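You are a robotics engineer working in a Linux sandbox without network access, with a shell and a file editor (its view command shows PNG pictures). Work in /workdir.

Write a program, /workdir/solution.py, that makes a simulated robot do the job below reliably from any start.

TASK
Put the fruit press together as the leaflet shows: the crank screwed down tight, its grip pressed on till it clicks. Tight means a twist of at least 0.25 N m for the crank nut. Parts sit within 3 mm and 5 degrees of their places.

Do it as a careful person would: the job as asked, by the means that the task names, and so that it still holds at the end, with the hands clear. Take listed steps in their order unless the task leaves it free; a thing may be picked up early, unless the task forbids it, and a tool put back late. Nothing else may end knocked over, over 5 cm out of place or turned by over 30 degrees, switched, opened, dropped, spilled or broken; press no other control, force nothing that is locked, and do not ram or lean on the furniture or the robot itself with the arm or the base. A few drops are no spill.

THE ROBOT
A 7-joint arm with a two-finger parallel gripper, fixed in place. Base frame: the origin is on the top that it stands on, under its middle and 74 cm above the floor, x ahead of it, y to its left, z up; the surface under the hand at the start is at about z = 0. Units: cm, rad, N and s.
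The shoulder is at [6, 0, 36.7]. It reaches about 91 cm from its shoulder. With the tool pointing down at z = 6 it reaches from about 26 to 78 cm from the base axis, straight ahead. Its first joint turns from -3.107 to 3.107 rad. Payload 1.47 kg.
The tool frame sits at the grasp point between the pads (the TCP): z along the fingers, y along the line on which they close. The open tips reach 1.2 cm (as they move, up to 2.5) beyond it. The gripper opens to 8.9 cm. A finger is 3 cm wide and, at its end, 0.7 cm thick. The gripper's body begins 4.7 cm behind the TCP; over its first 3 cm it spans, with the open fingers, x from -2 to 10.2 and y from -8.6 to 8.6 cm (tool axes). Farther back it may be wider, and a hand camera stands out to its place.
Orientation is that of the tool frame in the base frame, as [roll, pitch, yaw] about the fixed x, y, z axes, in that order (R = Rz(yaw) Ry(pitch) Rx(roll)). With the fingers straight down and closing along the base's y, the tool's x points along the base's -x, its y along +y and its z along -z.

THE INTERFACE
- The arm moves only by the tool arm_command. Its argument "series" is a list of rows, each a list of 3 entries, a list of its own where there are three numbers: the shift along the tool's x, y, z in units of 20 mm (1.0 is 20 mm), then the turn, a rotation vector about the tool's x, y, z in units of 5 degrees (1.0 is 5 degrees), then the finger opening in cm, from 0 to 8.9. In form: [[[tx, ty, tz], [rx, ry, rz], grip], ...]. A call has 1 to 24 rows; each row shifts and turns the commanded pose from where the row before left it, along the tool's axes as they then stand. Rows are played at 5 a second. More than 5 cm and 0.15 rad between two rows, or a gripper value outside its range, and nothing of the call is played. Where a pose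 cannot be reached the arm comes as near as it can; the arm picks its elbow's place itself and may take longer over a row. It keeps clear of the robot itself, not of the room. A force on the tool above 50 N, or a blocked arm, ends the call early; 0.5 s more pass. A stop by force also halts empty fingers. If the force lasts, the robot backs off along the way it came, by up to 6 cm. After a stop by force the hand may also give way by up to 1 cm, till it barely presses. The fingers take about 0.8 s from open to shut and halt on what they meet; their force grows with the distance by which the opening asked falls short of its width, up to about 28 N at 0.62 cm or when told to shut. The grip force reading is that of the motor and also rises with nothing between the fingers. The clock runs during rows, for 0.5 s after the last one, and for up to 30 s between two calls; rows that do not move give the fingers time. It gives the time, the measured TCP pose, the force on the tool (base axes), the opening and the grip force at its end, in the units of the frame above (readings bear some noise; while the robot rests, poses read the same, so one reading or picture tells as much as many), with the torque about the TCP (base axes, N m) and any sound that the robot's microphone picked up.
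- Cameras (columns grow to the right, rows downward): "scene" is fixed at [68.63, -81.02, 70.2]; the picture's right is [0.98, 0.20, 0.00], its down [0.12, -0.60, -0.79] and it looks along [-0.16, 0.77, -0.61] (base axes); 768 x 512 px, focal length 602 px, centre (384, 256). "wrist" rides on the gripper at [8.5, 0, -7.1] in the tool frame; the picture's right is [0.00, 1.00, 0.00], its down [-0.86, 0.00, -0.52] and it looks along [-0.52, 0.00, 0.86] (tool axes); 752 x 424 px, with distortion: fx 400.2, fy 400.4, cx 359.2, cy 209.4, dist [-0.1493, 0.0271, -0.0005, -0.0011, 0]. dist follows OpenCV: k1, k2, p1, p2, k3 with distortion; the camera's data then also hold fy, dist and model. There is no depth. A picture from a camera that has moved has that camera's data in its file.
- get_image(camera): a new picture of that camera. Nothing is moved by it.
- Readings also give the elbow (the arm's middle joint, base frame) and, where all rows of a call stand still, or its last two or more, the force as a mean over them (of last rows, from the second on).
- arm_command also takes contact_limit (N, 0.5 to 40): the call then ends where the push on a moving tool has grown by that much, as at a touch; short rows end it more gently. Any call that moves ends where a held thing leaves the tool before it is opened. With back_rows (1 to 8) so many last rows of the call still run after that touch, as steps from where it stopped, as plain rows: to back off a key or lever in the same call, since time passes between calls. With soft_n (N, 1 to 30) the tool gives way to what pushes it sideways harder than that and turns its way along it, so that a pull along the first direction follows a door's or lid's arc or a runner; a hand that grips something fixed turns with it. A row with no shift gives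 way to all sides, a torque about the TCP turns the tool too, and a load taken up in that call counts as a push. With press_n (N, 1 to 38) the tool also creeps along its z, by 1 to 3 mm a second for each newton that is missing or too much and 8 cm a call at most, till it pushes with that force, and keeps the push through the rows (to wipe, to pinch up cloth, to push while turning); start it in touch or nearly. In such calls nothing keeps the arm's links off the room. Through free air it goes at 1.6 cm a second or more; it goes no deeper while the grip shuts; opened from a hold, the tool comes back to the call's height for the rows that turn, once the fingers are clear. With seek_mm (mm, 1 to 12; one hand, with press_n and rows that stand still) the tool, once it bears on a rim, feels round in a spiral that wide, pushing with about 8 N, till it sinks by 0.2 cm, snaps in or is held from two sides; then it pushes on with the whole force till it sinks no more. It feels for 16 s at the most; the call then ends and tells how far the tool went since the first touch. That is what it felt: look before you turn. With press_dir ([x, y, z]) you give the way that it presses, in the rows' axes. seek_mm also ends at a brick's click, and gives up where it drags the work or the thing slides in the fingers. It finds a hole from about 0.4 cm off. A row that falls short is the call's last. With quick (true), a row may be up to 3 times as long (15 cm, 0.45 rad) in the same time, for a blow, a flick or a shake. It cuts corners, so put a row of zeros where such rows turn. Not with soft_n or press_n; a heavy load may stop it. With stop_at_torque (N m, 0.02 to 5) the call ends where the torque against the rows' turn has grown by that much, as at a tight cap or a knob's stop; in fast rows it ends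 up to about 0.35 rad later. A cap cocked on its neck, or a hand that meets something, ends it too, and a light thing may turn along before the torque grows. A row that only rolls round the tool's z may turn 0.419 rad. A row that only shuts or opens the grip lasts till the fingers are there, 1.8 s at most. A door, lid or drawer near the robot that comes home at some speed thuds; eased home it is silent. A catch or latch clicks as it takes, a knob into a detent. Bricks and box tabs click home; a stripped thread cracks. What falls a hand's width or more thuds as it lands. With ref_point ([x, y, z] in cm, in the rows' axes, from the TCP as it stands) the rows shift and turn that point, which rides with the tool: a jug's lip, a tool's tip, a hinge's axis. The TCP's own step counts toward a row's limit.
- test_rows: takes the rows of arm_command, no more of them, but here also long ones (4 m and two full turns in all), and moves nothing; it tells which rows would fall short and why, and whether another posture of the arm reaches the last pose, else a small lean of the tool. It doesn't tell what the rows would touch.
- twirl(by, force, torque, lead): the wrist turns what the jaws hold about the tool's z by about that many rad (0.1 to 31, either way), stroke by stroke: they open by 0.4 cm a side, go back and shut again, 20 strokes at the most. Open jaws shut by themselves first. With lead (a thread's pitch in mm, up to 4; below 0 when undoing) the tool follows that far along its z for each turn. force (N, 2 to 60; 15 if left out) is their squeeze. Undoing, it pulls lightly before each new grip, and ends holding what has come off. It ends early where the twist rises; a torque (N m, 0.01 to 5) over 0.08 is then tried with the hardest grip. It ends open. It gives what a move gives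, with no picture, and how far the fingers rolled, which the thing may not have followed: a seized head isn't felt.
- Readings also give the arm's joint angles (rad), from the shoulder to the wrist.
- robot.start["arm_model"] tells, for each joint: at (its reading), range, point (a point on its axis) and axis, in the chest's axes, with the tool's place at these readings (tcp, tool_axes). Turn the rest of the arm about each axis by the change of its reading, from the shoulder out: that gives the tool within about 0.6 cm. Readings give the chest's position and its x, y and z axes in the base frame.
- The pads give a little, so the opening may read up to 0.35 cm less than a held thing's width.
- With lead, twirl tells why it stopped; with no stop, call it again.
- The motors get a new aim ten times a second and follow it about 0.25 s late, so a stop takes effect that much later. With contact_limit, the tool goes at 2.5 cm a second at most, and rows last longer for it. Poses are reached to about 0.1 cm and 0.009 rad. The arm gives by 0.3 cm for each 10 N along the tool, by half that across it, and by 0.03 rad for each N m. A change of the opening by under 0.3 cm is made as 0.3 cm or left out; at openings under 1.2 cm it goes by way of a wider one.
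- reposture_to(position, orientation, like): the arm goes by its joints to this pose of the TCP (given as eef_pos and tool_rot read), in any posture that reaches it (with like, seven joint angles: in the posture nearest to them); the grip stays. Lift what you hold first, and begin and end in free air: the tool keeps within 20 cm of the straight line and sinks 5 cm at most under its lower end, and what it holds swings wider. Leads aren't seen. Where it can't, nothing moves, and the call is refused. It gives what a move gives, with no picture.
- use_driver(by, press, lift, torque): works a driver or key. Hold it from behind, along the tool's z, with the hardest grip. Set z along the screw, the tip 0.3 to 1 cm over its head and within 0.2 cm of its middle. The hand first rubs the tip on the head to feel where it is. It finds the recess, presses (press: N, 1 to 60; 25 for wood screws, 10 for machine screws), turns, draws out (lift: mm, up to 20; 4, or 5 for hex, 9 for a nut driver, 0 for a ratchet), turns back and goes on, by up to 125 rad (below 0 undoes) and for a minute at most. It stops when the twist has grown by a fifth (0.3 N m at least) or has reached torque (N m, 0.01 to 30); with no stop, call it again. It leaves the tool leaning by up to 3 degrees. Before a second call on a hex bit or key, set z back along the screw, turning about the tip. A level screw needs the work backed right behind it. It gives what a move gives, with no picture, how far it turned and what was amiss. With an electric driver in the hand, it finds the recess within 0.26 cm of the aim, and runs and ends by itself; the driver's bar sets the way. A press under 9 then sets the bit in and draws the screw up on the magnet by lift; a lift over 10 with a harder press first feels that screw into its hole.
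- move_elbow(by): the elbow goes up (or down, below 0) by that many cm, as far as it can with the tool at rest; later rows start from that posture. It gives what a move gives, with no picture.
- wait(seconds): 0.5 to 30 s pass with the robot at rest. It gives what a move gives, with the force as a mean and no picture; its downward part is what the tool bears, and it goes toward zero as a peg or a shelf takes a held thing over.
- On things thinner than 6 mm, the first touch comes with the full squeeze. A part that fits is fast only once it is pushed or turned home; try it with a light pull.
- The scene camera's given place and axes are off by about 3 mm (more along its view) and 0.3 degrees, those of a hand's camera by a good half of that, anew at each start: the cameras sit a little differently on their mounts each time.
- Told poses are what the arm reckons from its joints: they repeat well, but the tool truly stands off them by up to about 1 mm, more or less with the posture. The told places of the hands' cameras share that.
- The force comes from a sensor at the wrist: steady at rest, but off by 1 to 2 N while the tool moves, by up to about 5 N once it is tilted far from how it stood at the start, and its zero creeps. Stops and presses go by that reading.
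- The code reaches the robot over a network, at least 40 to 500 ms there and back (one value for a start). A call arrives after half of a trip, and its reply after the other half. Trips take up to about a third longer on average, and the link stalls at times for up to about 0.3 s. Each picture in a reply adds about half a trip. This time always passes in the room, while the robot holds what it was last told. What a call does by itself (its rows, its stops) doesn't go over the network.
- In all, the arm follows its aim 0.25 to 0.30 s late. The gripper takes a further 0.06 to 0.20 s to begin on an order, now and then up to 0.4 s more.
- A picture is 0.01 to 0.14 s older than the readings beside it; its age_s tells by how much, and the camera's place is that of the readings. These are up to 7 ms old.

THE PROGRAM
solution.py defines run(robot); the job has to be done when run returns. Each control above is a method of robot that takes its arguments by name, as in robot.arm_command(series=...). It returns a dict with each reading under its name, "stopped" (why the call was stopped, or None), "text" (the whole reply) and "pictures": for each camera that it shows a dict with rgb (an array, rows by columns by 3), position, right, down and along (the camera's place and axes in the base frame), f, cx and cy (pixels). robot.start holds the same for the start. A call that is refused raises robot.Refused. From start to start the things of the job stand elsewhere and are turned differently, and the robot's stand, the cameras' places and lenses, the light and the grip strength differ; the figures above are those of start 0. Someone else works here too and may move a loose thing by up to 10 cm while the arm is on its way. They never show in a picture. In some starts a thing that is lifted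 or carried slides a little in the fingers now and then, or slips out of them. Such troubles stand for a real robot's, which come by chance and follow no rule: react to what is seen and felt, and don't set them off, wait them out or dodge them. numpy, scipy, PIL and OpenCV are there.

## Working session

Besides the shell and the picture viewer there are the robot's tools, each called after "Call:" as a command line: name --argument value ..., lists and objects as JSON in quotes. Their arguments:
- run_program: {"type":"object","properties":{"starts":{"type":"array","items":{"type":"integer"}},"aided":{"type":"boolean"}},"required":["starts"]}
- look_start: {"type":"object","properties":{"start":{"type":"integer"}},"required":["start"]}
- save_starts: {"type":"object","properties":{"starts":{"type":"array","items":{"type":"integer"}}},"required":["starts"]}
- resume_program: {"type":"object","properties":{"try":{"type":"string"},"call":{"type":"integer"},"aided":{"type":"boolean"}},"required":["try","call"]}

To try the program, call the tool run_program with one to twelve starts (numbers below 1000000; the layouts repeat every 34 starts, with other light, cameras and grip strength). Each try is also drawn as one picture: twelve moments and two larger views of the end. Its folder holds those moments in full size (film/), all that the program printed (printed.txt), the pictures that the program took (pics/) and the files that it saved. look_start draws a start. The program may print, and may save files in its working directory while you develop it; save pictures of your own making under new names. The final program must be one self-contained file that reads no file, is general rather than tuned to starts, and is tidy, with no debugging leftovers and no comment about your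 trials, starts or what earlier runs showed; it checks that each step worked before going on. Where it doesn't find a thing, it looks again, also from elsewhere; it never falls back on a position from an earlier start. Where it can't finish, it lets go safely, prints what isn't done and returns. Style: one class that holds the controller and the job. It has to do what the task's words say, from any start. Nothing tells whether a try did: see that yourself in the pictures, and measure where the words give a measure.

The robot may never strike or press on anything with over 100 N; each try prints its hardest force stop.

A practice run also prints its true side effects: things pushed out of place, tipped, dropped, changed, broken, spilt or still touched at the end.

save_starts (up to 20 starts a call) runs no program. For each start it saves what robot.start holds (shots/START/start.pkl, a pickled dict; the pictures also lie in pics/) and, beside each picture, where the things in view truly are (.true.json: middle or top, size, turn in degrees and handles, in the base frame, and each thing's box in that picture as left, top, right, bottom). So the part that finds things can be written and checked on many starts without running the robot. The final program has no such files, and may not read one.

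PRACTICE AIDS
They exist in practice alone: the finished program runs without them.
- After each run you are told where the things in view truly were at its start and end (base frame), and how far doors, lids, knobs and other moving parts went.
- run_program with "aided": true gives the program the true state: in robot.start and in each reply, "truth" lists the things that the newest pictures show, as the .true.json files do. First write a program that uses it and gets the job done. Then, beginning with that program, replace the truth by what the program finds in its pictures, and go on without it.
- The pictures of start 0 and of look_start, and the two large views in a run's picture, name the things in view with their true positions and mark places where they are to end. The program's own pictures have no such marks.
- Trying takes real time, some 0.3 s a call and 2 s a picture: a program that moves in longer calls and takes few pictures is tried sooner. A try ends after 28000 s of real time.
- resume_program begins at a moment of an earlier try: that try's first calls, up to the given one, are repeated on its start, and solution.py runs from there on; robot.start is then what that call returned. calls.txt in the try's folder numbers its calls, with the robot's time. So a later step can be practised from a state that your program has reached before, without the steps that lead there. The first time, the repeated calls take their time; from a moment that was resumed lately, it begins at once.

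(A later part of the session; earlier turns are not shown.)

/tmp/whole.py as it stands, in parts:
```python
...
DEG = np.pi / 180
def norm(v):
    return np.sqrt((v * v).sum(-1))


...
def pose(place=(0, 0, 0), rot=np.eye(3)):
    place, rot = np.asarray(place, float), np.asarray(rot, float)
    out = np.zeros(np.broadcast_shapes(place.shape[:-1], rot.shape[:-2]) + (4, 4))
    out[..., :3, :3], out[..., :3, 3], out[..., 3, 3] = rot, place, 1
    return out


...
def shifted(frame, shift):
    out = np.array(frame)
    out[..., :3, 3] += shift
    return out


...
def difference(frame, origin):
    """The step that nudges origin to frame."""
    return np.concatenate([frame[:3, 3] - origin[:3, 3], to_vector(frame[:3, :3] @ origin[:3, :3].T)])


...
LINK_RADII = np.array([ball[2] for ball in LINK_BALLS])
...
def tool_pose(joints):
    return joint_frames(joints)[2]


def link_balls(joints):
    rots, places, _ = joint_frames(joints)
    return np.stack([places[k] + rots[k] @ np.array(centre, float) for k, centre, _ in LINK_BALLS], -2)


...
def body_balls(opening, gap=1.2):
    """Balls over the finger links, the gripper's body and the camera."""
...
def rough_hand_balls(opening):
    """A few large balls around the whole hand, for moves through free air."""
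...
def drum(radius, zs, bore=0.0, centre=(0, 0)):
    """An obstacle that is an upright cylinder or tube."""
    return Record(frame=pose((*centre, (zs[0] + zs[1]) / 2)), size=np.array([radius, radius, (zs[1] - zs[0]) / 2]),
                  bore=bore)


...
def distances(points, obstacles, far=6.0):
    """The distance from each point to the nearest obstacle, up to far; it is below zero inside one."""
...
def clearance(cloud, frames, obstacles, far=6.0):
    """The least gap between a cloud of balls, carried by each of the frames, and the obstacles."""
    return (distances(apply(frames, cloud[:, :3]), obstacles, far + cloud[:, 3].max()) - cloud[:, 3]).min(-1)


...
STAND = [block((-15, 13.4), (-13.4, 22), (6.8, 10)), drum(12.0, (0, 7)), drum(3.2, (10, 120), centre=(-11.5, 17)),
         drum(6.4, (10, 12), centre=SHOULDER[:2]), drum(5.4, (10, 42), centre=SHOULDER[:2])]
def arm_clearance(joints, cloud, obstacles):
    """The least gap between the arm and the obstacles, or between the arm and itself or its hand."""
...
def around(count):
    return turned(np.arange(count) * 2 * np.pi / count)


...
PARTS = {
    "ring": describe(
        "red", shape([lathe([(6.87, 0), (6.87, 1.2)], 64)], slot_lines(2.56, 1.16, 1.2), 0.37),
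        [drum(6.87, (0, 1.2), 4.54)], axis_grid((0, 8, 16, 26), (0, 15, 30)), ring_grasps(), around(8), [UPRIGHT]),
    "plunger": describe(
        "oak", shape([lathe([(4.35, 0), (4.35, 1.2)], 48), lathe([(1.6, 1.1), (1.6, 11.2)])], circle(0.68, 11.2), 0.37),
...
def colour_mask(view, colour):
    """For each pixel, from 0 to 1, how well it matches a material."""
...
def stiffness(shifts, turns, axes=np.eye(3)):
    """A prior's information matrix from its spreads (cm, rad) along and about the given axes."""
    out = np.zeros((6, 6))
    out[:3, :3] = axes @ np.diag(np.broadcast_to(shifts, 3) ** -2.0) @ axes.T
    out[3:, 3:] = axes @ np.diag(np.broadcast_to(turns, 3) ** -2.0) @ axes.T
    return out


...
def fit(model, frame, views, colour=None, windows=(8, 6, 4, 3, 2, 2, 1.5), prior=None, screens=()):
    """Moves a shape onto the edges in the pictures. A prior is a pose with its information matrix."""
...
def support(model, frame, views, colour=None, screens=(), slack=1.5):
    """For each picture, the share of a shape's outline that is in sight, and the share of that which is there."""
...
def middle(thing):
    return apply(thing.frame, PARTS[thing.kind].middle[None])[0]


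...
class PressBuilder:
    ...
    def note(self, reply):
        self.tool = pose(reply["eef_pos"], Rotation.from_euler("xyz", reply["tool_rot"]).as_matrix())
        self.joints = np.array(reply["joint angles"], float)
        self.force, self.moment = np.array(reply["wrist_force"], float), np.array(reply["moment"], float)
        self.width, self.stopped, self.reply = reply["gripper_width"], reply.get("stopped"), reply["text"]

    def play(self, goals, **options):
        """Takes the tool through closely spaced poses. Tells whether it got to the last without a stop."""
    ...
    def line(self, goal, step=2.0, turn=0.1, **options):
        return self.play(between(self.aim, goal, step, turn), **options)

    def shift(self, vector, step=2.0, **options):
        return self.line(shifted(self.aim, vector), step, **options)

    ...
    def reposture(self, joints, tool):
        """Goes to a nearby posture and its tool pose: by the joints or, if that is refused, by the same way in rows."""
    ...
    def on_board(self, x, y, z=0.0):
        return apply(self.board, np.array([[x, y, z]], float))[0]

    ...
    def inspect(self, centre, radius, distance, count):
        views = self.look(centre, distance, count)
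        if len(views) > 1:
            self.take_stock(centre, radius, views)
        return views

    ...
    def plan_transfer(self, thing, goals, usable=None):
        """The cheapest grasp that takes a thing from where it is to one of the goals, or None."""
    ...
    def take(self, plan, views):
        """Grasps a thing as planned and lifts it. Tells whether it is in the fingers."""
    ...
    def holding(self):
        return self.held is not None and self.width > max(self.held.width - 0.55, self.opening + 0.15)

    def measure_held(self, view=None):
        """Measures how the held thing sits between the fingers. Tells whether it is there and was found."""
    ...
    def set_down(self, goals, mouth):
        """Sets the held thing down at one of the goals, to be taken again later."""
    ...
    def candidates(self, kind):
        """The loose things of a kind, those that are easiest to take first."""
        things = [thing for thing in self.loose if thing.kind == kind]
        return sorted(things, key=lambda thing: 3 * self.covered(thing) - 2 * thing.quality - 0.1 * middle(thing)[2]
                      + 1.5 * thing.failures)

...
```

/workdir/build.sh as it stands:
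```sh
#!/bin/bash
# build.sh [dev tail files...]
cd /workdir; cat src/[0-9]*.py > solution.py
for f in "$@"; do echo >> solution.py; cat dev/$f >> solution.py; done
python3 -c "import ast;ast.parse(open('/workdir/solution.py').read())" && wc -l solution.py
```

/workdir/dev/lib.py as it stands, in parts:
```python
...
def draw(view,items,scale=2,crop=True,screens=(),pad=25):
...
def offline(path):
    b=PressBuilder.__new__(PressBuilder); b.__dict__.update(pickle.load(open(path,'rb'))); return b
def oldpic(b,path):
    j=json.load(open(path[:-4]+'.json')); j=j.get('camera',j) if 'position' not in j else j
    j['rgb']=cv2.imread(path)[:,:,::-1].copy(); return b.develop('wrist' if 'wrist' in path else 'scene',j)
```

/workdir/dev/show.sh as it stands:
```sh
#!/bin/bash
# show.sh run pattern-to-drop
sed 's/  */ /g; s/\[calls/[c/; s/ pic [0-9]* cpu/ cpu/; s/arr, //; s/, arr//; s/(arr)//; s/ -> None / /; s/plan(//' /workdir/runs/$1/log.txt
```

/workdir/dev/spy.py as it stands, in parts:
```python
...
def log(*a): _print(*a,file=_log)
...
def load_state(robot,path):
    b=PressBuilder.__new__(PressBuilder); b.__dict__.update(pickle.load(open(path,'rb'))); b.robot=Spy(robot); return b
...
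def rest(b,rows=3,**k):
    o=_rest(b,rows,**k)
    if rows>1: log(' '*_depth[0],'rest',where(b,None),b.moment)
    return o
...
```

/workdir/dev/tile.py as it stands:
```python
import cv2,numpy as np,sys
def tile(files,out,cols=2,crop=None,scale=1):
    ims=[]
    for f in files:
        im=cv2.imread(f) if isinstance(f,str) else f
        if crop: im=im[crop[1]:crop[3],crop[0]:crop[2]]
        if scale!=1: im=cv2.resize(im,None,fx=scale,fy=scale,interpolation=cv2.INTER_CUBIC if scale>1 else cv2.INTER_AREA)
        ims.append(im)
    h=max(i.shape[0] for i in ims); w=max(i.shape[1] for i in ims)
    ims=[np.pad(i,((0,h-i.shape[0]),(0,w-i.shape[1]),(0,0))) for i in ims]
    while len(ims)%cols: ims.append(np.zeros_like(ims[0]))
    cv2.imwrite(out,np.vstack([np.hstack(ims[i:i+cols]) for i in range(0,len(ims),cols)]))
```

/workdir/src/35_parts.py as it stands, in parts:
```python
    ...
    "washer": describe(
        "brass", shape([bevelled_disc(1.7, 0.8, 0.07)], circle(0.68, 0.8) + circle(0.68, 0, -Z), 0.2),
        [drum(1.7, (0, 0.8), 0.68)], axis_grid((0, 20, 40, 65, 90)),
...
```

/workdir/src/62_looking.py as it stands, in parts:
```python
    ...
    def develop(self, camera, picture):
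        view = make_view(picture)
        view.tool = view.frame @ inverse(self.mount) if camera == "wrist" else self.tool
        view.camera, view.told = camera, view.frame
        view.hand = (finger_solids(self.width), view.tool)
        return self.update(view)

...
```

```bash
cd /workdir && sed -i 's/circle(0.68, 0.8) + circle(0.68, 0, -Z), 0.2)/circle(0.73, 0.8) + circle(0.73, 0, -Z), 0.2)/' src/35_parts.py && sed -i 's/view.hand = (finger_solids(self.width), view.tool)/view.hand = (finger_solids(max(self.width - 0.4, 0)), view.tool)/' src/62_looking.py && dev/show.sh 014_start4 | awk '/plan_transfer\(ring/{f=1} f' | grep -v REFUSED | cut -c1-250 | head -30; for s in 2 4 6 8; do echo == $s; dev/show.sh 014_start$s | grep -B2 "^take.*False" | grep -v REFUSED| cut -c1-230; done
```

```text
 plan_transfer(ring[ 23.5 -12.32 2.05] t0 q0.90) -> ring g21 w2.6 c3.1 tilt 14/14 open 4.8/4.8) [c 473-472 cpu 1] 
 measure_held() -> True [c 484-484 cpu 0] q0.98 w2.60 moved [-0.21 -0.03 -0.02] [ 0.58 0.11 -1.32]
 take(ring g21 w2.6 c3.1 tilt 14/14 open 4.8/4.8), [2]) -> True [c 473-484 cpu 0] 
 bring_over(2.30) [c 485-484 cpu 0] 
 call 486 reposture_to {} F [-0.6 0.8 0.6] M [-0.1 -0.09 0. ] w 1.68 | the held thing left the tool; the commanded pose is now the measured one | ['heard: thud']
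 bring_over(0.80) [c 486-486 cpu 0] 
 set_down(0.00) -> False [c 486-486 cpu 0] 
 put_aside() [c 485-486 cpu 0] 
 inspect([ 26.01 -48.04 2. ], 16, 30, 3) -> [3] [c 487-497 cpu 1] 
 inspect([ 42. -66.05 2. ], 16, 30, 3) -> [3] [c 498-505 cpu 0] 
 inspect([ 44.01 -48.05 2. ], 16, 30, 3) -> [3] [c 506-513 cpu 1] 
 inspect([ 24. -66.04 2. ], 16, 30, 3) -> [3] [c 514-521 cpu 1] 
 inspect([ 16.02 -30.03 2. ], 16, 30, 3) -> [3] [c 522-531 cpu 2] 
 inspect([ 40.02 -30.05 2. ], 16, 30, 3) -> [3] [c 532-540 cpu 2] 
 inspect([ 31.99 -82.04 2. ], 16, 30, 3) -> [3] [c 541-552 cpu 1] 
 inspect([ 8. -56.03 2. ], 16, 30, 3) -> [3] [c 553-562 cpu 2] 
 search(ring) -> True [c 487-562 cpu 11] 
 inspect([ 3.37 -51.89 0.63], 12, 25, 2) -> [2] [c 563-568 cpu 0] 
 plan_transfer(ring[ 21.84 -26.64 0.58] t0 q0.83) -> ring g33 w2.6 c3.2 tilt 14/14 open 4.8/4.8) [c 569-568 cpu 2] 
 measure_held() -> True [c 580-580 cpu 0] q0.87 w2.60 moved [-0.22 -0.04 -0.01] [-0.31 0.23 1.17]
 take(ring g33 w2.6 c3.2 tilt 14/14 open 4.8/4.8), [2]) -> True [c 569-580 cpu 0] 
 bring_over(2.30) [c 581-580 cpu 0] 
 measure_held() -> True [c 583-583 cpu 0] q0.97 w2.60 moved [-0. 0. 0.01] [-0.06 -0.04 0.01]
 measure_held() -> True [c 586-586 cpu 0] q0.96 w2.60 moved [ 0. -0. -0.] [ 0.02 0.03 -0.01]
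 bring_over(0.80) -> visit(tilt 14 open 5.0) [c 582-586 cpu 0] 
 sink(-0.60, 2.50, 0.08) [c 587-587 cpu 0] at [ 13.89 -25.96 -0.06] F [-0.1 1. -1.4]
 let_go(visit(tilt 14 open 5.0)) -> ring[ 13.89 -25.96 0.54] t0 q1.00 [c 588-589 cpu 0] 
 set_down(0.00) -> True [c 582-589 cpu 0] 
 put_aside() [c 581-589 cpu 0] 
 inspect([ 4.05 -43.92 0.54], 12, 25, 2) -> [2] [c 590-595 cpu 0] 
== 2
== 4
== 6
== 8
```

```bash
cd /workdir && dev/show.sh 014_start4 | awk '/calls 590|c 590/{f=1} f' | grep -v REFUSED | cut -c1-200 | head -8; for s in 2 4 6 8; do echo == $s; dev/show.sh 014_start$s | grep -B2 "^ *take.*-> False" | grep -v REFUSED| cut -c1-190; done; sed -n '476,486p' runs/014_start4/calls.txt | tr '\n' ';'
```

```text
 inspect([ 4.05 -43.92 0.54], 12, 25, 2) -> [2] [c 590-595 cpu 0] 
 plan_transfer(ring[ 14.03 -26.06 0.58] t0 q0.87) -> ring g9 w2.6 c3.2 tilt 14/14 open 4.8/4.8) [c 596-595 cpu 2] 
 measure_held() -> True [c 606-606 cpu 0] q0.89 w2.55 moved [-0.2 -0.08 -0.08] [-0.3 0.11 0.88]
 take(ring g9 w2.6 c3.2 tilt 14/14 open 4.8/4.8), [2]) -> True [c 596-606 cpu 0] 
 bring_over(2.30) [c 607-606 cpu 0] 
 measure_held() -> True [c 609-609 cpu 0] q0.98 w2.55 moved [-0. 0.01 0.01] [-0.05 -0.05 0.01]
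 measure_held() -> True [c 612-612 cpu 0] q0.94 w2.55 moved [ 0. -0. -0.] [-0.01 0.02 -0.06]
 bring_over(0.80) -> visit(tilt 14 open 4.9) [c 608-612 cpu 0] 
== 2
== 4
 inspect([31.49 10.72 1.91], 12, 25, 2) -> [2] [c 185-191 cpu 0] 
 plan_transfer(stave[-39.82 9.51 1.91] t90 q0.93) -> stave g87 w3.3 c4.5 tilt 40/50 open 4.7/5.5) [c 192-191 cpu 1] 
 take(stave g87 w3.3 c4.5 tilt 40/50 open 4.7/5.5), [2]) -> False [c 192-200 cpu 0] 
--
 inspect([39.57 9.76 1.89], 12, 25, 2) -> [2] [c 201-209 cpu 0] 
 plan_transfer(stave[-39.85 9.55 1.88] t89 q0.84) -> stave g87 w3.3 c4.4 tilt 39/50 open 4.7/5.5) [c 210-209 cpu 0] 
 take(stave g87 w3.3 c4.4 tilt 39/50 open 4.7/5.5), [2]) -> False [c 210-218 cpu 0] 
--
 call 659 arm_command {} F [-0.7 1. 0.3] M [-0.13 -0.12 0.03] w 1.68 | stopped in row 1: the held thing left the tool; the commanded pose is now the measured one | []
 measure_held() -> False [c 660-659 cpu 0] q0.00 w1.68 moved [0. 0. 0.] [0. 0. 0.]
 take(ring g9 w2.6 c3.2 tilt 14/14 open 4.8/4.8), [2]) -> False [c 649-659 cpu 0] 
== 6
 call 140 arm_command {} F [ 1.4 0. -0.2] M [0.01 0.16 0.03] w 2.34 | stopped in row 6: the held thing left the tool; the commanded pose is now the measured one | []
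 measure_held() -> False [c 141-140 cpu 0] q0.00 w2.34 moved [0. 0. 0.] [0. 0. 0.]
 take(stave g113 w3.3 c4.0 tilt 33/40 open 5.5/5.5), [2]) -> False [c 130-140 cpu 0] 
== 8
 inspect([44.05 11.46 1.89], 12, 25, 2) -> [2] [c 101-110 cpu 0] 
 plan_transfer(stave[-41.54 14.04 1.96] t90 q0.91) -> stave g80 w3.3 c6.8 tilt 40/50 open 4.1/5.5) [c 111-110 cpu 0] 
 take(stave g80 w3.3 c6.8 tilt 40/50 open 4.1/5.5), [2]) -> False [c 111-120 cpu 0] 
--
 inspect([50.52 -4.44 0.71], 12, 25, 3) -> [3] [c 195-205 cpu 0] 
 plan_transfer(stave[-30.01 13.48 3.65] t91 q0.84) -> stave g57 w3.3 c3.2 tilt 29/60 open 5.5/5.5) [c 206-205 cpu 1] 
 take(stave g57 w3.3 c3.2 tilt 29/60 open 5.5/5.5), [3]) -> False [c 206-210 cpu 0] 
--
 plan_transfer(stave[-25.62 20.54 0.63] t90 q0.75) [c 223-222 cpu 0] 
 plan_transfer(stave[-30.07 13.42 3.72] t89 q0.81) -> stave g57 w3.3 c3.3 tilt 29/60 open 5.5/5.5) [c 223-222 cpu 1] 
 take(stave g57 w3.3 c3.3 tilt 29/60 open 5.5/5.5), [3]) -> False [c 223-227 cpu 0] 
--
 inspect([50.57 -4.45 0.63], 12, 25, 3) -> [3] [c 265-276 cpu 0] 
 plan_transfer(stave[-29.99 13.38 3.69] t89 q0.81) -> stave g57 w3.3 c3.6 tilt 29/60 open 5.5/5.5) [c 277-276 cpu 1] 
 take(stave g57 w3.3 c3.6 tilt 29/60 open 5.5/5.5), [3]) -> False [c 277-281 cpu 0] 
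476 911.4 s arm_command;477 911.9 s get_image;478 914.0 s arm_command;479 916.3 s arm_command;480 918.6 s arm_command;481 920.4 s arm_command;482 923.0 s arm_command;483 925.9 s arm_command;484 926.5 s get_image;485 928.1 s arm_command;486 930.4 s reposture_to;
```

```bash
cd /workdir && cat >> dev/lib.py <<'E'
def pic_of(run,call):
    calls=[int(l.split()[0]) for l in open(f'/workdir/runs/{run}/calls.txt') if 'get_image' in l]
    pics=sorted(glob.glob(f'/workdir/runs/{run}/pics/*.png'),key=lambda p:int(os.path.basename(p).split('_')[0]))
    k=max(i for i,c in enumerate(calls) if c<=call)
    return pics[len(pics)-len(calls)+k]
E
cat > dev/t12.py <<'E'
exec(open('/workdir/dev/lib.py').read())
fs=[pic_of('014_start8',210),pic_of('014_start8',120),pic_of('014_start4',200),pic_of('014_start4',484)]; print(fs)
tile(fs,'dev/a.png',2,scale=.9)
E
python3 dev/t12.py; sed -n '111,120p' runs/014_start8/calls.txt | tr '\n' ';';  sed -n '192,200p' runs/014_start4/calls.txt | tr '\n' ';'
```

```text
['/workdir/runs/014_start8/pics/246_wrist.png', '/workdir/runs/014_start8/pics/141_wrist.png', '/workdir/runs/014_start4/pics/233_wrist.png', '/workdir/runs/014_start4/pics/537_wrist.png']
111 189.3 s arm_command;112 191.2 s reposture_to;113 193.1 s reposture_to;114 194.9 s reposture_to;115 197.5 s arm_command;116 197.7 s get_image;117 199.1 s arm_command;118 201.1 s arm_command;119 202.8 s arm_command;120 205.0 s arm_command;192 371.4 s arm_command;193 373.4 s reposture_to;194 375.4 s reposture_to;195 377.5 s reposture_to;196 380.2 s arm_command;197 380.8 s get_image;198 382.7 s arm_command;199 384.6 s arm_command;200 386.2 s arm_command;
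```

View /workdir/dev/a.png

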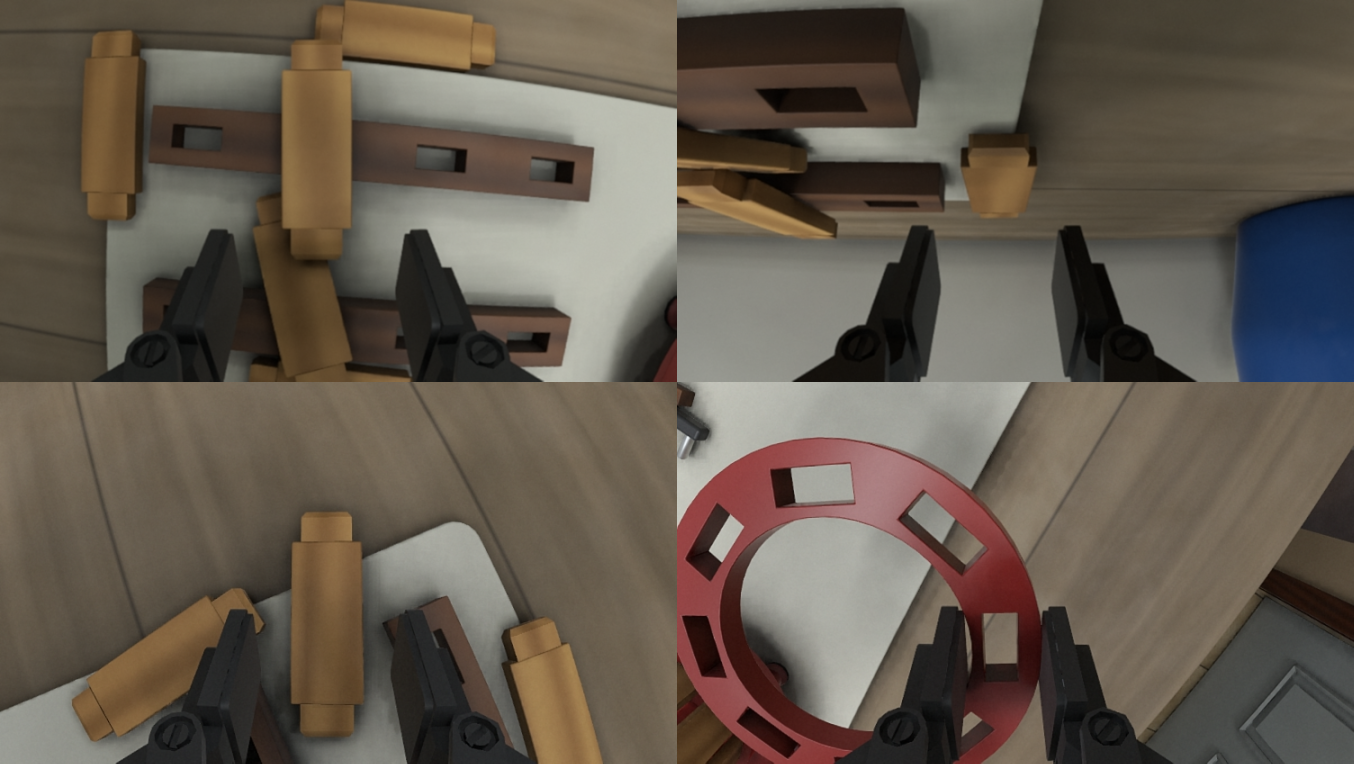

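```bash
cd /workdir && ls runs/014_start8/*.pkl; cat > dev/t12.py <<'E'
exec(open('/workdir/dev/lib.py').read())
b=offline(glob.glob('runs/014_start8/state_survey*')[0]); b.width=5.5
v=oldpic(b,pic_of('014_start8',210)); part=PARTS['stave']
t=min(b.loose,key=lambda t:norm(middle(t)-b.on_board(-30,13.5,3.7)))
print(support(part.shape,t.frame,[v],'oak'))
fr=fit(part.shape,t.frame,[v],'oak',(10,8,6,4,3,2,2),(t.frame,stiffness(.3,.1)))
print(difference(fr,t.frame),support(part.shape,fr,[v],'oak'),support(part.shape,fr,[v],None),v.white)
mk=colour_mask(v,'oak'); v2=Record(**v.__dict__); v2.rgb=np.repeat((mk*255).astype(np.uint8)[...,None],3,2)
tile([draw(v,[(part.shape,t.frame)],3),draw(v,[(part.shape,fr)],3),draw(v2,[(part.shape,fr)],3)],'dev/a.png',3)
E
python3 dev/t12.py
```

```text
runs/014_start8/state_k0_100.pkl
runs/014_start8/state_k1_157.pkl
runs/014_start8/state_k2_194.pkl
runs/014_start8/state_k3_264.pkl
runs/014_start8/state_k4_319.pkl
runs/014_start8/state_k5_390.pkl
runs/014_start8/state_survey_59.pkl
[[1.    0.117]]
[ 0.014  0.245 -0.188 -0.05  -0.034 -0.003] [[0.911 0.969]] [[0.911 0.979]] [0.76  0.766 0.717]
```

View /workdir/dev/a.png

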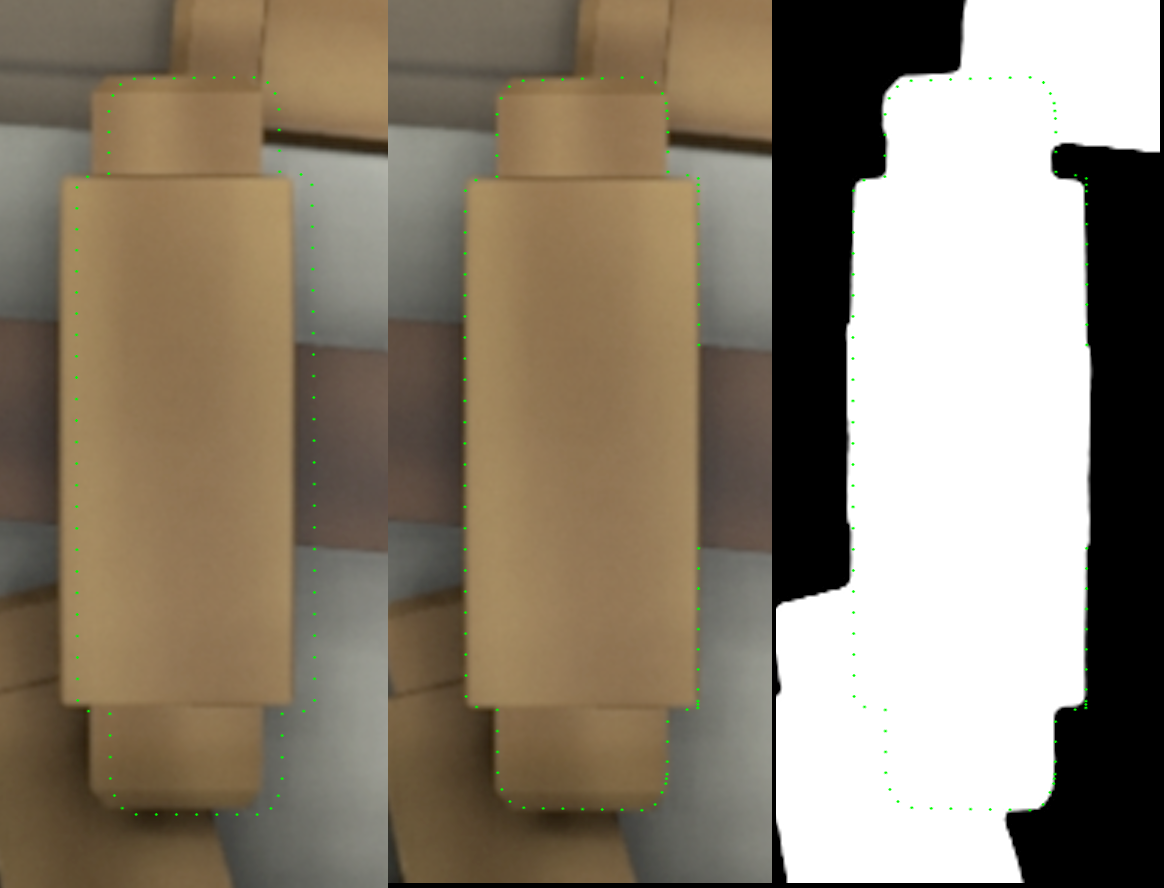

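```bash
cd /workdir && ls runs/014_start4/*.pkl; cat > dev/e2.py <<'E'
def run(robot):
    b=load_state(robot,glob_('/workdir/runs/014_start4/state_k7*')); b.note(robot.start); b.aim=b.tool
    part=PARTS['ring']
    for lo,hi in ((12,16),(5,9),(-1,1)):
        t=b.candidates('ring')[0]; views=b.inspect(middle(t),12,25,2); t=b.candidates('ring')[0]
        tilt=np.arccos(-part.grasps[:,2,2])/DEG
        goals=t.frame@around(8)
        plan=b.plan_transfer(t,goals,(tilt>lo)&(tilt<hi))
        b.rest(); f0,m0=b.force,b.moment
        if not b.take(plan,views): b.held=None; continue
        b.rest(); log('weight',b.force-f0,b.moment-m0,b.robot.wait(seconds=.5)['text'])
        for k in range(3):
            b.shift(-6*Z,3.0); b.shift(8*Z,4.0); b.shift(-2*Z); b.measure_held()
        j=b.joints
        for a in (.4,0,.4,0):
            q=j+a*np.eye(7)[0]+a*2*np.eye(7)[6]; b.reposture(q,tool_pose(q)); b.measure_held()
        if b.holding(): b.set_down(goals,0)
        else: return
def glob_(p):
    import glob; return glob.glob(p)[0]
E
./build.sh spy.py e2.py
```

```text
runs/014_start4/state_k0_106.pkl
runs/014_start4/state_k1_147.pkl
runs/014_start4/state_k2_184.pkl
runs/014_start4/state_k3_257.pkl
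runs/014_start4/state_k4_308.pkl
runs/014_start4/state_k5_384.pkl
runs/014_start4/state_k6_423.pkl
runs/014_start4/state_k7_463.pkl
runs/014_start4/state_ring_659.pkl
runs/014_start4/state_survey_60.pkl
1793 solution.py
```

Call:
resume_program --try "014_start4" --call 463

```text
start 4: the program ran to its end; ended at 951 s after 37 calls; force stops 0; side effects: none; picture: runs/018_start4/film.png
truly, at the start (base frame, cm): oak stave middle [45.4, 4.5, 3.5], turned -35.0 degrees; oak stave middle [39.6, 9.8, 1.9], turned 157.0 degrees; oak stave middle [47.8, 0.6, 1.9], turned 173.0 degrees; oak stave middle [53.4, -10.4, 0.5], turned 54.0 degrees; oak stave middle [24.8, -11.1, 1.9], turned -81.0 degrees; oak stave middle [34.4, -9.7, 3.6], turned 116.0 degrees; oak stave middle [31.5, 10.8, 1.9], turned 101.0 degrees; oak stave middle [46.4, -32.1, 1.9], turned 162.0 degrees; slotted ring middle [17.7, -53.5, 2.0], turned -105.0 degrees; pressing plunger middle [42.4, -66.0, 7.0], turned -70.0 degrees; spacer block middle [22.1, -68.4, 2.9], turned -121.0 degrees; thrust washer middle [22.2, -15.6, 1.8], turned 122.0 degrees; crank nut middle [41.9, -53.0, 2.7], turned 172.0 degrees; crank grip middle [14.1, -13.6, 2.1], turned -179.0 degrees
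truly, at the end (base frame, cm): oak stave middle [33.9, -33.9, 10.2], turned -135.0 degrees; oak stave middle [26.1, -33.9, 10.2], turned 135.0 degrees; oak stave middle [33.9, -26.1, 10.2], turned -45.0 degrees; oak stave middle [30.0, -24.5, 10.2], turned -180.0 degrees; oak stave middle [35.5, -30.0, 10.2], turned 90.0 degrees; oak stave middle [30.0, -35.5, 10.2], turned 0.0 degrees; oak stave middle [24.5, -30.0, 10.2], turned 90.0 degrees; oak stave middle [26.2, -26.1, 10.2], turned 45.0 degrees; slotted ring middle [17.4, -53.5, 2.0], turned -108.0 degrees; pressing plunger middle [42.4, -66.0, 7.0], turned -70.0 degrees; spacer block middle [22.1, -68.4, 2.9], turned -121.0 degrees; thrust washer middle [22.2, -15.6, 1.8], turned 122.0 degrees; crank nut middle [41.9, -53.0, 2.7], turned 172.0 degrees; crank grip middle [14.1, -13.6, 2.1], turned -179.0 degrees; press pan middle [28.7, -30.0, 11.1], turned -90.0 degrees; fruit press board middle [32.5, -30.0, 1.6], turned -90.0 degrees
```

```bash
cd /workdir && dev/show.sh 018_start4 | grep -v REFUSED | cut -c1-230; cat runs/018_start4/printed.txt | tail
```

```text
inspect([ 17.74 -53.52 2.03], 12, 25, 2) -> [2] [c 1-9 cpu 0] 
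plan_transfer(ring[ 23.51 -12.32 2. ] t0 q0.91) -> ring g33 w2.6 c2.9 tilt 14/14 open 4.8/4.8) [c 10-9 cpu 2] 
 rest [-0.17 -0.08 0.01]
 measure_held() -> True [c 21-21 cpu 0] q0.98 w2.60 moved [-0.23 -0.05 -0.08] [-0.31 0.22 1.06]
take(ring g33 w2.6 c2.9 tilt 14/14 open 4.8/4.8), [2]) -> True [c 11-21 cpu 0] 
 rest at [ 23.25 -12.48 16.35] F [-0.7 1. -1.4] [-0.05 -0.15 -0.04]
weight [-0.3 0. -1.8] [ 0.12 -0.07 -0.05] clock: 927.5
eef_pos: [20.67, -48.72, 19.26]
tool_rot: [3.141, -0.241, -0.667]
wrist_force: [-0.7, 1.0, -1.5]
mean force: [-0.62, 1.12, -1.42]
moment: [-0.06, -0.16, -0.03]
gripper_width: 2.6
grasp_force: 23.4
joint angles: [-1.353, 0.222, 0.045, 2.25, 0.284, 0.494, -0.883]
elbow: [8.69, -11.19, 64.1]
chest position: [0.0, -0.02, 36.7]
chest axes: [[1.0, 0.0, 0.0], [0.0, 1.0, 0.0], [0.0, 0.0, 1.0]]
measure_held() -> True [c 27-27 cpu 0] q0.98 w2.60 moved [ 0. -0. 0.] [0.01 0. 0.01]
 call 28 arm_command {} F [-0.5 1. 0.3] M [-0.16 -0.06 -0.03] w 1.68 | stopped in row 3: the held thing left the tool; the commanded pose is now the measured one | ['heard: thud']
measure_held() -> False [c 31-30 cpu 0] q0.98 w1.68 moved [0. 0. 0.] [0. 0. 0.]
measure_held() -> False [c 34-33 cpu 0] q0.98 w1.68 moved [0. 0. 0.] [0. 0. 0.]
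measure_held() -> False [c 35-34 cpu 0] q0.98 w1.68 moved [0. 0. 0.] [0. 0. 0.]
measure_held() -> False [c 36-35 cpu 0] q0.98 w1.68 moved [0. 0. 0.] [0. 0. 0.]
measure_held() -> False [c 37-36 cpu 0] q0.98 w1.68 moved [0. 0. 0.] [0. 0. 0.]
measure_held() -> False [c 38-37 cpu 0] q0.98 w1.68 moved [0. 0. 0.] [0. 0. 0.]
```

```bash
cd /workdir && sed -i 's/for lo,hi in ((12,16),(5,9),(-1,1)):/for lo,hi in ((-1,1),(5,9),(-1,1)):/; s/,b.robot.wait(seconds=.5)\[.text.\])/)/' dev/e2.py && ./build.sh spy.py e2.py; cat > dev/t12.py <<'E'
exec(open('/workdir/dev/lib.py').read())
part=PARTS['ring']; tilt=np.arccos(-part.grasps[:,2,2])/DEG
for k in range(0,12,2):
    for op in (2.6,3.4,4.0):
        hs=np.arange(0,2,.05); c=clearance(body_balls(op),pose(np.outer(13.92+hs,Z))@part.grasps[k],[drum(0.6,(4,20.8))])
        print(k,tilt[k].round(),part.grasps[k][2,3].round(2),op,'gap at seat %.2f'%c[0],'height for .25:',hs[(c>.25).argmax()].round(2))
E
python3 dev/t12.py
```

```text
1793 solution.py
0 0.0 2.64 2.6 gap at seat -0.47 height for .25: 1.05
0 0.0 2.64 3.4 gap at seat -0.74 height for .25: 1.25
0 0.0 2.64 4.0 gap at seat -0.65 height for .25: 1.6
2 0.0 2.89 2.6 gap at seat -0.35 height for .25: 0.8
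2 0.0 2.89 3.4 gap at seat -0.49 height for .25: 1.0
2 0.0 2.89 4.0 gap at seat -0.52 height for .25: 1.35
4 7.0 2.8 2.6 gap at seat -0.22 height for .25: 0.7
4 7.0 2.8 3.4 gap at seat -0.33 height for .25: 0.9
4 7.0 2.8 4.0 gap at seat -0.39 height for .25: 1.15
6 7.0 3.05 2.6 gap at seat -0.03 height for .25: 0.45
6 7.0 3.05 3.4 gap at seat -0.20 height for .25: 0.65
6 7.0 3.05 4.0 gap at seat -0.21 height for .25: 0.9
8 14.0 2.93 2.6 gap at seat 0.47 height for .25: 0.0
8 14.0 2.93 3.4 gap at seat 0.39 height for .25: 0.0
8 14.0 2.93 4.0 gap at seat 0.36 height for .25: 0.0
10 14.0 3.18 2.6 gap at seat 0.57 height for .25: 0.0
10 14.0 3.18 3.4 gap at seat 0.45 height for .25: 0.0
10 14.0 3.18 4.0 gap at seat 0.41 height for .25: 0.0
```

Call:
resume_program --try "014_start4" --call 463

```text
start 4: the program crashed; ended at 955 s after 43 calls; force stops 0; side effects: none; picture: runs/019_start4/film.png
truly, at the start (base frame, cm): oak stave middle [45.4, 4.5, 3.5], turned -35.0 degrees; oak stave middle [39.6, 9.8, 1.9], turned 157.0 degrees; oak stave middle [47.8, 0.6, 1.9], turned 173.0 degrees; oak stave middle [53.4, -10.4, 0.5], turned 54.0 degrees; oak stave middle [24.8, -11.1, 1.9], turned -81.0 degrees; oak stave middle [34.4, -9.7, 3.6], turned 116.0 degrees; oak stave middle [31.5, 10.8, 1.9], turned 101.0 degrees; oak stave middle [46.4, -32.1, 1.9], turned 162.0 degrees; slotted ring middle [17.7, -53.5, 2.0], turned -105.0 degrees; pressing plunger middle [42.4, -66.0, 7.0], turned -70.0 degrees; spacer block middle [22.1, -68.4, 2.9], turned -121.0 degrees; thrust washer middle [22.2, -15.6, 1.8], turned 122.0 degrees; crank nut middle [41.9, -53.0, 2.7], turned 172.0 degrees; crank grip middle [14.1, -13.6, 2.1], turned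 -179.0 degrees
truly, at the end (base frame, cm): oak stave middle [33.9, -33.9, 10.2], turned -135.0 degrees; oak stave middle [33.9, -26.1, 10.2], turned -45.0 degrees; oak stave middle [35.5, -30.0, 10.2], turned 90.0 degrees; oak stave middle [30.0, -35.5, 10.2], turned 0.0 degrees; oak stave middle [24.5, -30.0, 10.2], turned 90.0 degrees; slotted ring middle [17.3, -53.6, 2.0], turned -105.0 degrees; pressing plunger middle [42.4, -66.0, 7.0], turned -70.0 degrees; spacer block middle [22.1, -68.4, 2.9], turned -121.0 degrees; thrust washer middle [22.2, -15.6, 1.8], turned 122.0 degrees; crank nut middle [41.9, -53.0, 2.7], turned 172.0 degrees; crank grip middle [14.1, -13.6, 2.1], turned -179.0 degrees; press pan middle [28.7, -30.0, 11.1], turned -90.0 degrees; fruit press board middle [32.5, -30.0, 1.6], turned -90.0 degrees; fruit press leaflet middle [59.5, -58.0, 13.3], turned -90.0 degrees
Traceback (most recent call last):
  File "solution.py", line 1778, in run
    t=b.candidates('ring')[0]; views=b.inspect(middle(t),12,25,2); t=b.candidates('ring')[0]
      ~~~~~~~~~~~~~~~~~~~~^^^
IndexError: list index out of range
```

```bash
cd /workdir && dev/show.sh 019_start4 | grep -v REFUSED | cut -c1-200; cat runs/019_start4/printed.txt | tail
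```

```text
inspect([ 17.74 -53.52 2.03], 12, 25, 2) -> [2] [c 1-9 cpu 0] 
plan_transfer(ring[ 23.51 -12.33 2.03] t0 q0.90) -> ring g36 w2.6 c1.0 tilt 0/0 open 4.8/4.8) [c 10-9 cpu 2] 
 rest [-0.14 -0.09 0.01]
 measure_held() -> True [c 21-21 cpu 0] q0.99 w2.55 moved [-0.07 -0.03 0.02] [-0.35 0.35 0.21]
take(ring g36 w2.6 c1.0 tilt 0/0 open 4.8/4.8), [2]) -> True [c 11-21 cpu 0] 
 rest at [ 23.43 -12.4 16.37] F [-0.3 1. -1.6] [-0.06 -0.06 0. ]
weight [ 0.2 0.2 -2.1] [ 0.08 0.03 -0.01]
measure_held() -> True [c 26-26 cpu 0] q0.99 w2.55 moved [ 0. -0. 0.] [ 0.01 0. -0. ]
measure_held() -> True [c 30-30 cpu 0] q0.99 w2.55 moved [-0. -0. 0.] [0.01 0.01 0. ]
measure_held() -> True [c 34-34 cpu 0] q0.99 w2.55 moved [-0. 0. 0.] [ 0.01 -0. 0. ]
measure_held() -> True [c 36-36 cpu 0] q0.98 w2.55 moved [-0. 0. 0.] [ 0.01 0.03 -0.03]
measure_held() -> True [c 38-38 cpu 0] q0.99 w2.55 moved [ 0. -0. 0.] [ 0.01 -0.03 0.02]
measure_held() -> True [c 40-40 cpu 0] q0.98 w2.55 moved [-0. 0. 0.] [ 0.02 0.03 -0.02]
measure_held() -> False [c 42-42 cpu 0] q0.02 w2.49 moved [0. 0. 0.] [0. 0. 0.]
 call 43 reposture_to {} F [-0.4 1. -0.1] M [-0.16 -0.08 -0.01] w 1.68 | the held thing left the tool; the commanded pose is now the measured one | []
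 bring_over(0.80) [c 43-43 cpu 0] 
set_down(0) -> False [c 43-43 cpu 0] 
Traceback (most recent call last):
  File "solution.py", line 1778, in run
    t=b.candidates('ring')[0]; views=b.inspect(middle(t),12,25,2); t=b.candidates('ring')[0]
      ~~~~~~~~~~~~~~~~~~~~^^^
IndexError: list index out of range
```

```bash
cd /workdir && cat > dev/e2.py <<'E'
def run(robot):
    b=load_state(robot,'/workdir/runs/014_start7/state_spacer_181.pkl'); b.note(robot.start); b.aim=b.tool; b.opening=5.6
    def st(tag): log(tag,b.joints,b.tool[:3,3],'clear %.2f'%arm_clearance(b.joints,rough_hand_balls(5.6),STAND),'hand %.2f'%clearance(rough_hand_balls(5.6),b.tool,STAND), (distances(link_balls(b.joints),STAND,14)-LINK_RADII))
    st('start')
    def test(rows):
        r=robot.test_rows(series=rows); log({k:v for k,v in r.items() if k not in('pictures',)})
    test([[[0,0,.5],[0,0,0],5.6]]*10)
    test([[[0,0,-.5],[0,0,0],5.6]]*10)
    for k in range(4):
        b.play([b.aim@pose(.5*Z)]); st('down'); log(b.stopped)
    b.shift(12*Z); st('up')
    goal=shifted(b.aim,[-20,-10,0])
    test([[(b.aim[:3,:3].T@np.array([-1,-.5,0])).tolist(),[0,0,0],5.6]]*10)
    b.line(goal); st('in'); log(b.reply); b.rest(); st('rest'); log(b.reply)
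E
./build.sh spy.py e2.py
```

```text
1787 solution.py
```

Call:
resume_program --try "014_start7" --call 193

```text
start 7: the program ran to its end; ended at 383 s after 10 calls; force stops 0; side effects: none; picture: runs/020_start7/film.png
truly, at the start (base frame, cm): oak stave middle [26.0, 25.9, 3.3], turned -15.0 degrees; oak stave middle [32.4, 24.0, 1.9], turned -128.0 degrees; oak stave middle [36.8, 16.9, 1.9], turned 55.0 degrees; oak stave middle [37.4, 33.6, 1.2], turned 46.0 degrees; oak stave middle [29.0, 41.2, 5.3], turned 105.0 degrees; oak stave middle [20.0, 35.2, 1.9], turned 133.0 degrees; oak stave middle [21.1, 18.7, 1.9], turned 69.0 degrees; oak stave middle [58.5, 8.4, 1.9], turned -142.0 degrees; slotted ring middle [47.3, -24.7, 1.9], turned 81.0 degrees; pressing plunger middle [76.6, -23.7, 7.0], turned -27.0 degrees; spacer block middle [59.6, -32.4, 2.9], turned -53.0 degrees; thrust washer middle [24.9, 13.6, 1.8], turned 90.0 degrees; crank nut middle [61.6, -5.5, 2.7], turned 82.0 degrees; crank grip middle [23.9, 3.4, 2.6], turned -107.0 degrees; press pan middle [41.5, -0.9, 11.1], turned -45.0 degrees; fruit press board middle [44.2, 1.8, 1.6], turned -45.0 degrees
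truly, at the end (base frame, cm): oak stave middle [26.0, 25.9, 3.3], turned -15.0 degrees; oak stave middle [32.4, 24.0, 1.9], turned -128.0 degrees; oak stave middle [36.8, 16.9, 1.9], turned 55.0 degrees; oak stave middle [37.5, 33.6, 1.2], turned 46.0 degrees; oak stave middle [29.0, 41.2, 5.3], turned 105.0 degrees; oak stave middle [20.0, 35.2, 1.9], turned 133.0 degrees; oak stave middle [21.1, 18.7, 1.9], turned 69.0 degrees; oak stave middle [58.5, 8.4, 1.9], turned -142.0 degrees; slotted ring middle [47.3, -24.7, 1.9], turned 81.0 degrees; pressing plunger middle [42.4, 0.1, 10.4], turned 76.0 degrees; spacer block middle [42.5, 0.0, 17.5], turned -28.0 degrees; thrust washer middle [24.9, 13.6, 1.8], turned 90.0 degrees; crank nut middle [61.6, -5.5, 2.7], turned 82.0 degrees; crank grip middle [23.9, 3.4, 2.6], turned -107.0 degrees; press pan middle [41.5, -0.9, 11.1], turned -45.0 degrees; fruit press board middle [44.2, 1.8, 1.6], turned -45.0 degrees
```

```bash
cd /workdir && cat runs/020_start7/log.txt | grep -v "^chest\|^elbow\|^grasp\|^gripper\|^wrist_f\|^moment" | cut -c1-700; cat runs/020_start7/printed.txt | tail
```

```text
start [-0.32 -0.1   1.04  2.98  0.36  0.3  -1.61] [25.48 13.87  9.17] clear 4.02 hand 6.00 [-0.36  7.5   6.    7.5   8.5   7.31  6.24  6.43  7.44  8.68  9.2   9.2   9.4   9.4 ]
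{'stopped': None, 'text': 'every row is in reach', 'every row is in reach': ''}
{'stopped': None, 'text': 'every row is in reach', 'every row is in reach': ''}
down [-0.39 -0.05  1.07  2.98  0.25  0.27 -1.54] [25.53 13.85  8.69] clear 4.30 hand 6.00 [-0.32  7.5   6.    7.5   8.5   7.29  6.29  6.78  7.69  8.45  9.2   9.2   9.4   9.4 ]
None
down [-0.45  0.    1.07  2.99  0.05  0.22 -1.4 ] [25.6  13.95  8.17] clear 4.82 hand 6.00 [-0.3   7.5   6.    7.5   8.5   7.27  6.34  7.35  8.17  8.09  9.2   9.2   9.4   9.4 ]
None
down [-0.44  0.06  0.97  2.98 -0.22  0.21 -1.22] [25.48 13.78  7.62] clear 5.69 hand 5.84 [-0.32  7.5   6.    7.5   8.5   7.44  6.63  8.31  9.06  7.87  9.2   9.2   9.4   9.4 ]
None
down [-0.36  0.1   0.84  2.97 -0.39  0.19 -1.1 ] [25.37 13.84  7.16] clear 5.83 hand 5.53 [-0.36  7.5   6.    7.5   8.5   7.73  7.03  9.07  9.2   7.91  9.2   9.2   9.4   9.4 ]
None
   call 5 arm_command {} F [-0.2  0.3  0. ] M [-0.05 -0.01 -0.02] w 5.57 | stopped in row 1: the arm was blocked (arm near the robot's body); the commanded pose is n | ['stops so far: 1']
up [-0.33  0.1   0.81  2.97 -0.37  0.19 -1.12] [25.39 13.85  7.15] clear 5.82 hand 5.53 [-0.36  7.5   6.    7.5   8.5   7.7   7.    8.99  9.2   7.9   9.2   9.2   9.4   9.4 ]
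{'stopped': None, 'text': "would fall short: row 4, 5, 6, 7, 8, 9, 10 (row 4: the arm would meet the robot's body; short by 1.4 cm and 0.0 rad; no clear posture reaches the last pose from here)", 'would fall short': "row 4, 5, 6, 7, 8, 9, 10 (row 4: the arm would meet the robot's body; short by 1.4 cm and 0.0 rad; no clear posture reaches the last pose from here)"}
in [ 1.54 -0.13 -1.26  3.16 -0.95  0.16 -0.74] [18.62 10.44  7.11] clear -0.20 hand 0.14 [-0.4   7.5   6.    7.5   8.5   3.67  1.94  4.77  5.24  1.57  5.12  8.2   8.03  7.7 ]
clock: 381.1
eef_pos: [18.62, 10.44, 7.11]
tool_rot: [-3.065, 0.002, 1.971]
joint angles: [1.541, -0.129, -1.26, 3.161, -0.949, 0.164, -0.737]
out of reach, approached as far as the arm can: row 5 (row 5: the arm would meet the robot's body; short by 1.7 cm and 0.0 rad)
joints allow a turn about the tool's z of: [0.0, -1.396]
stops so far: 1
 rest  [-0.06  0.04 -0.03]
rest [ 1.54 -0.13 -1.26  3.16 -0.95  0.17 -0.74] [18.66 10.46  7.12] clear -0.19 hand 0.17 [-0.4   7.5   6.    7.5   8.5   3.67  1.94  4.77  5.24  1.57  5.13  8.22  8.05  7.71]
clock: 382.6
eef_pos: [18.66, 10.46, 7.12]
tool_rot: [-3.065, 0.002, 1.972]
mean force: [0.11, 0.08, -0.04]
joint angles: [1.541, -0.131, -1.26, 3.161, -0.946, 0.166, -0.74]
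joints allow a turn about the tool's z of: [0.0, -1.396]
stops so far: 1
```

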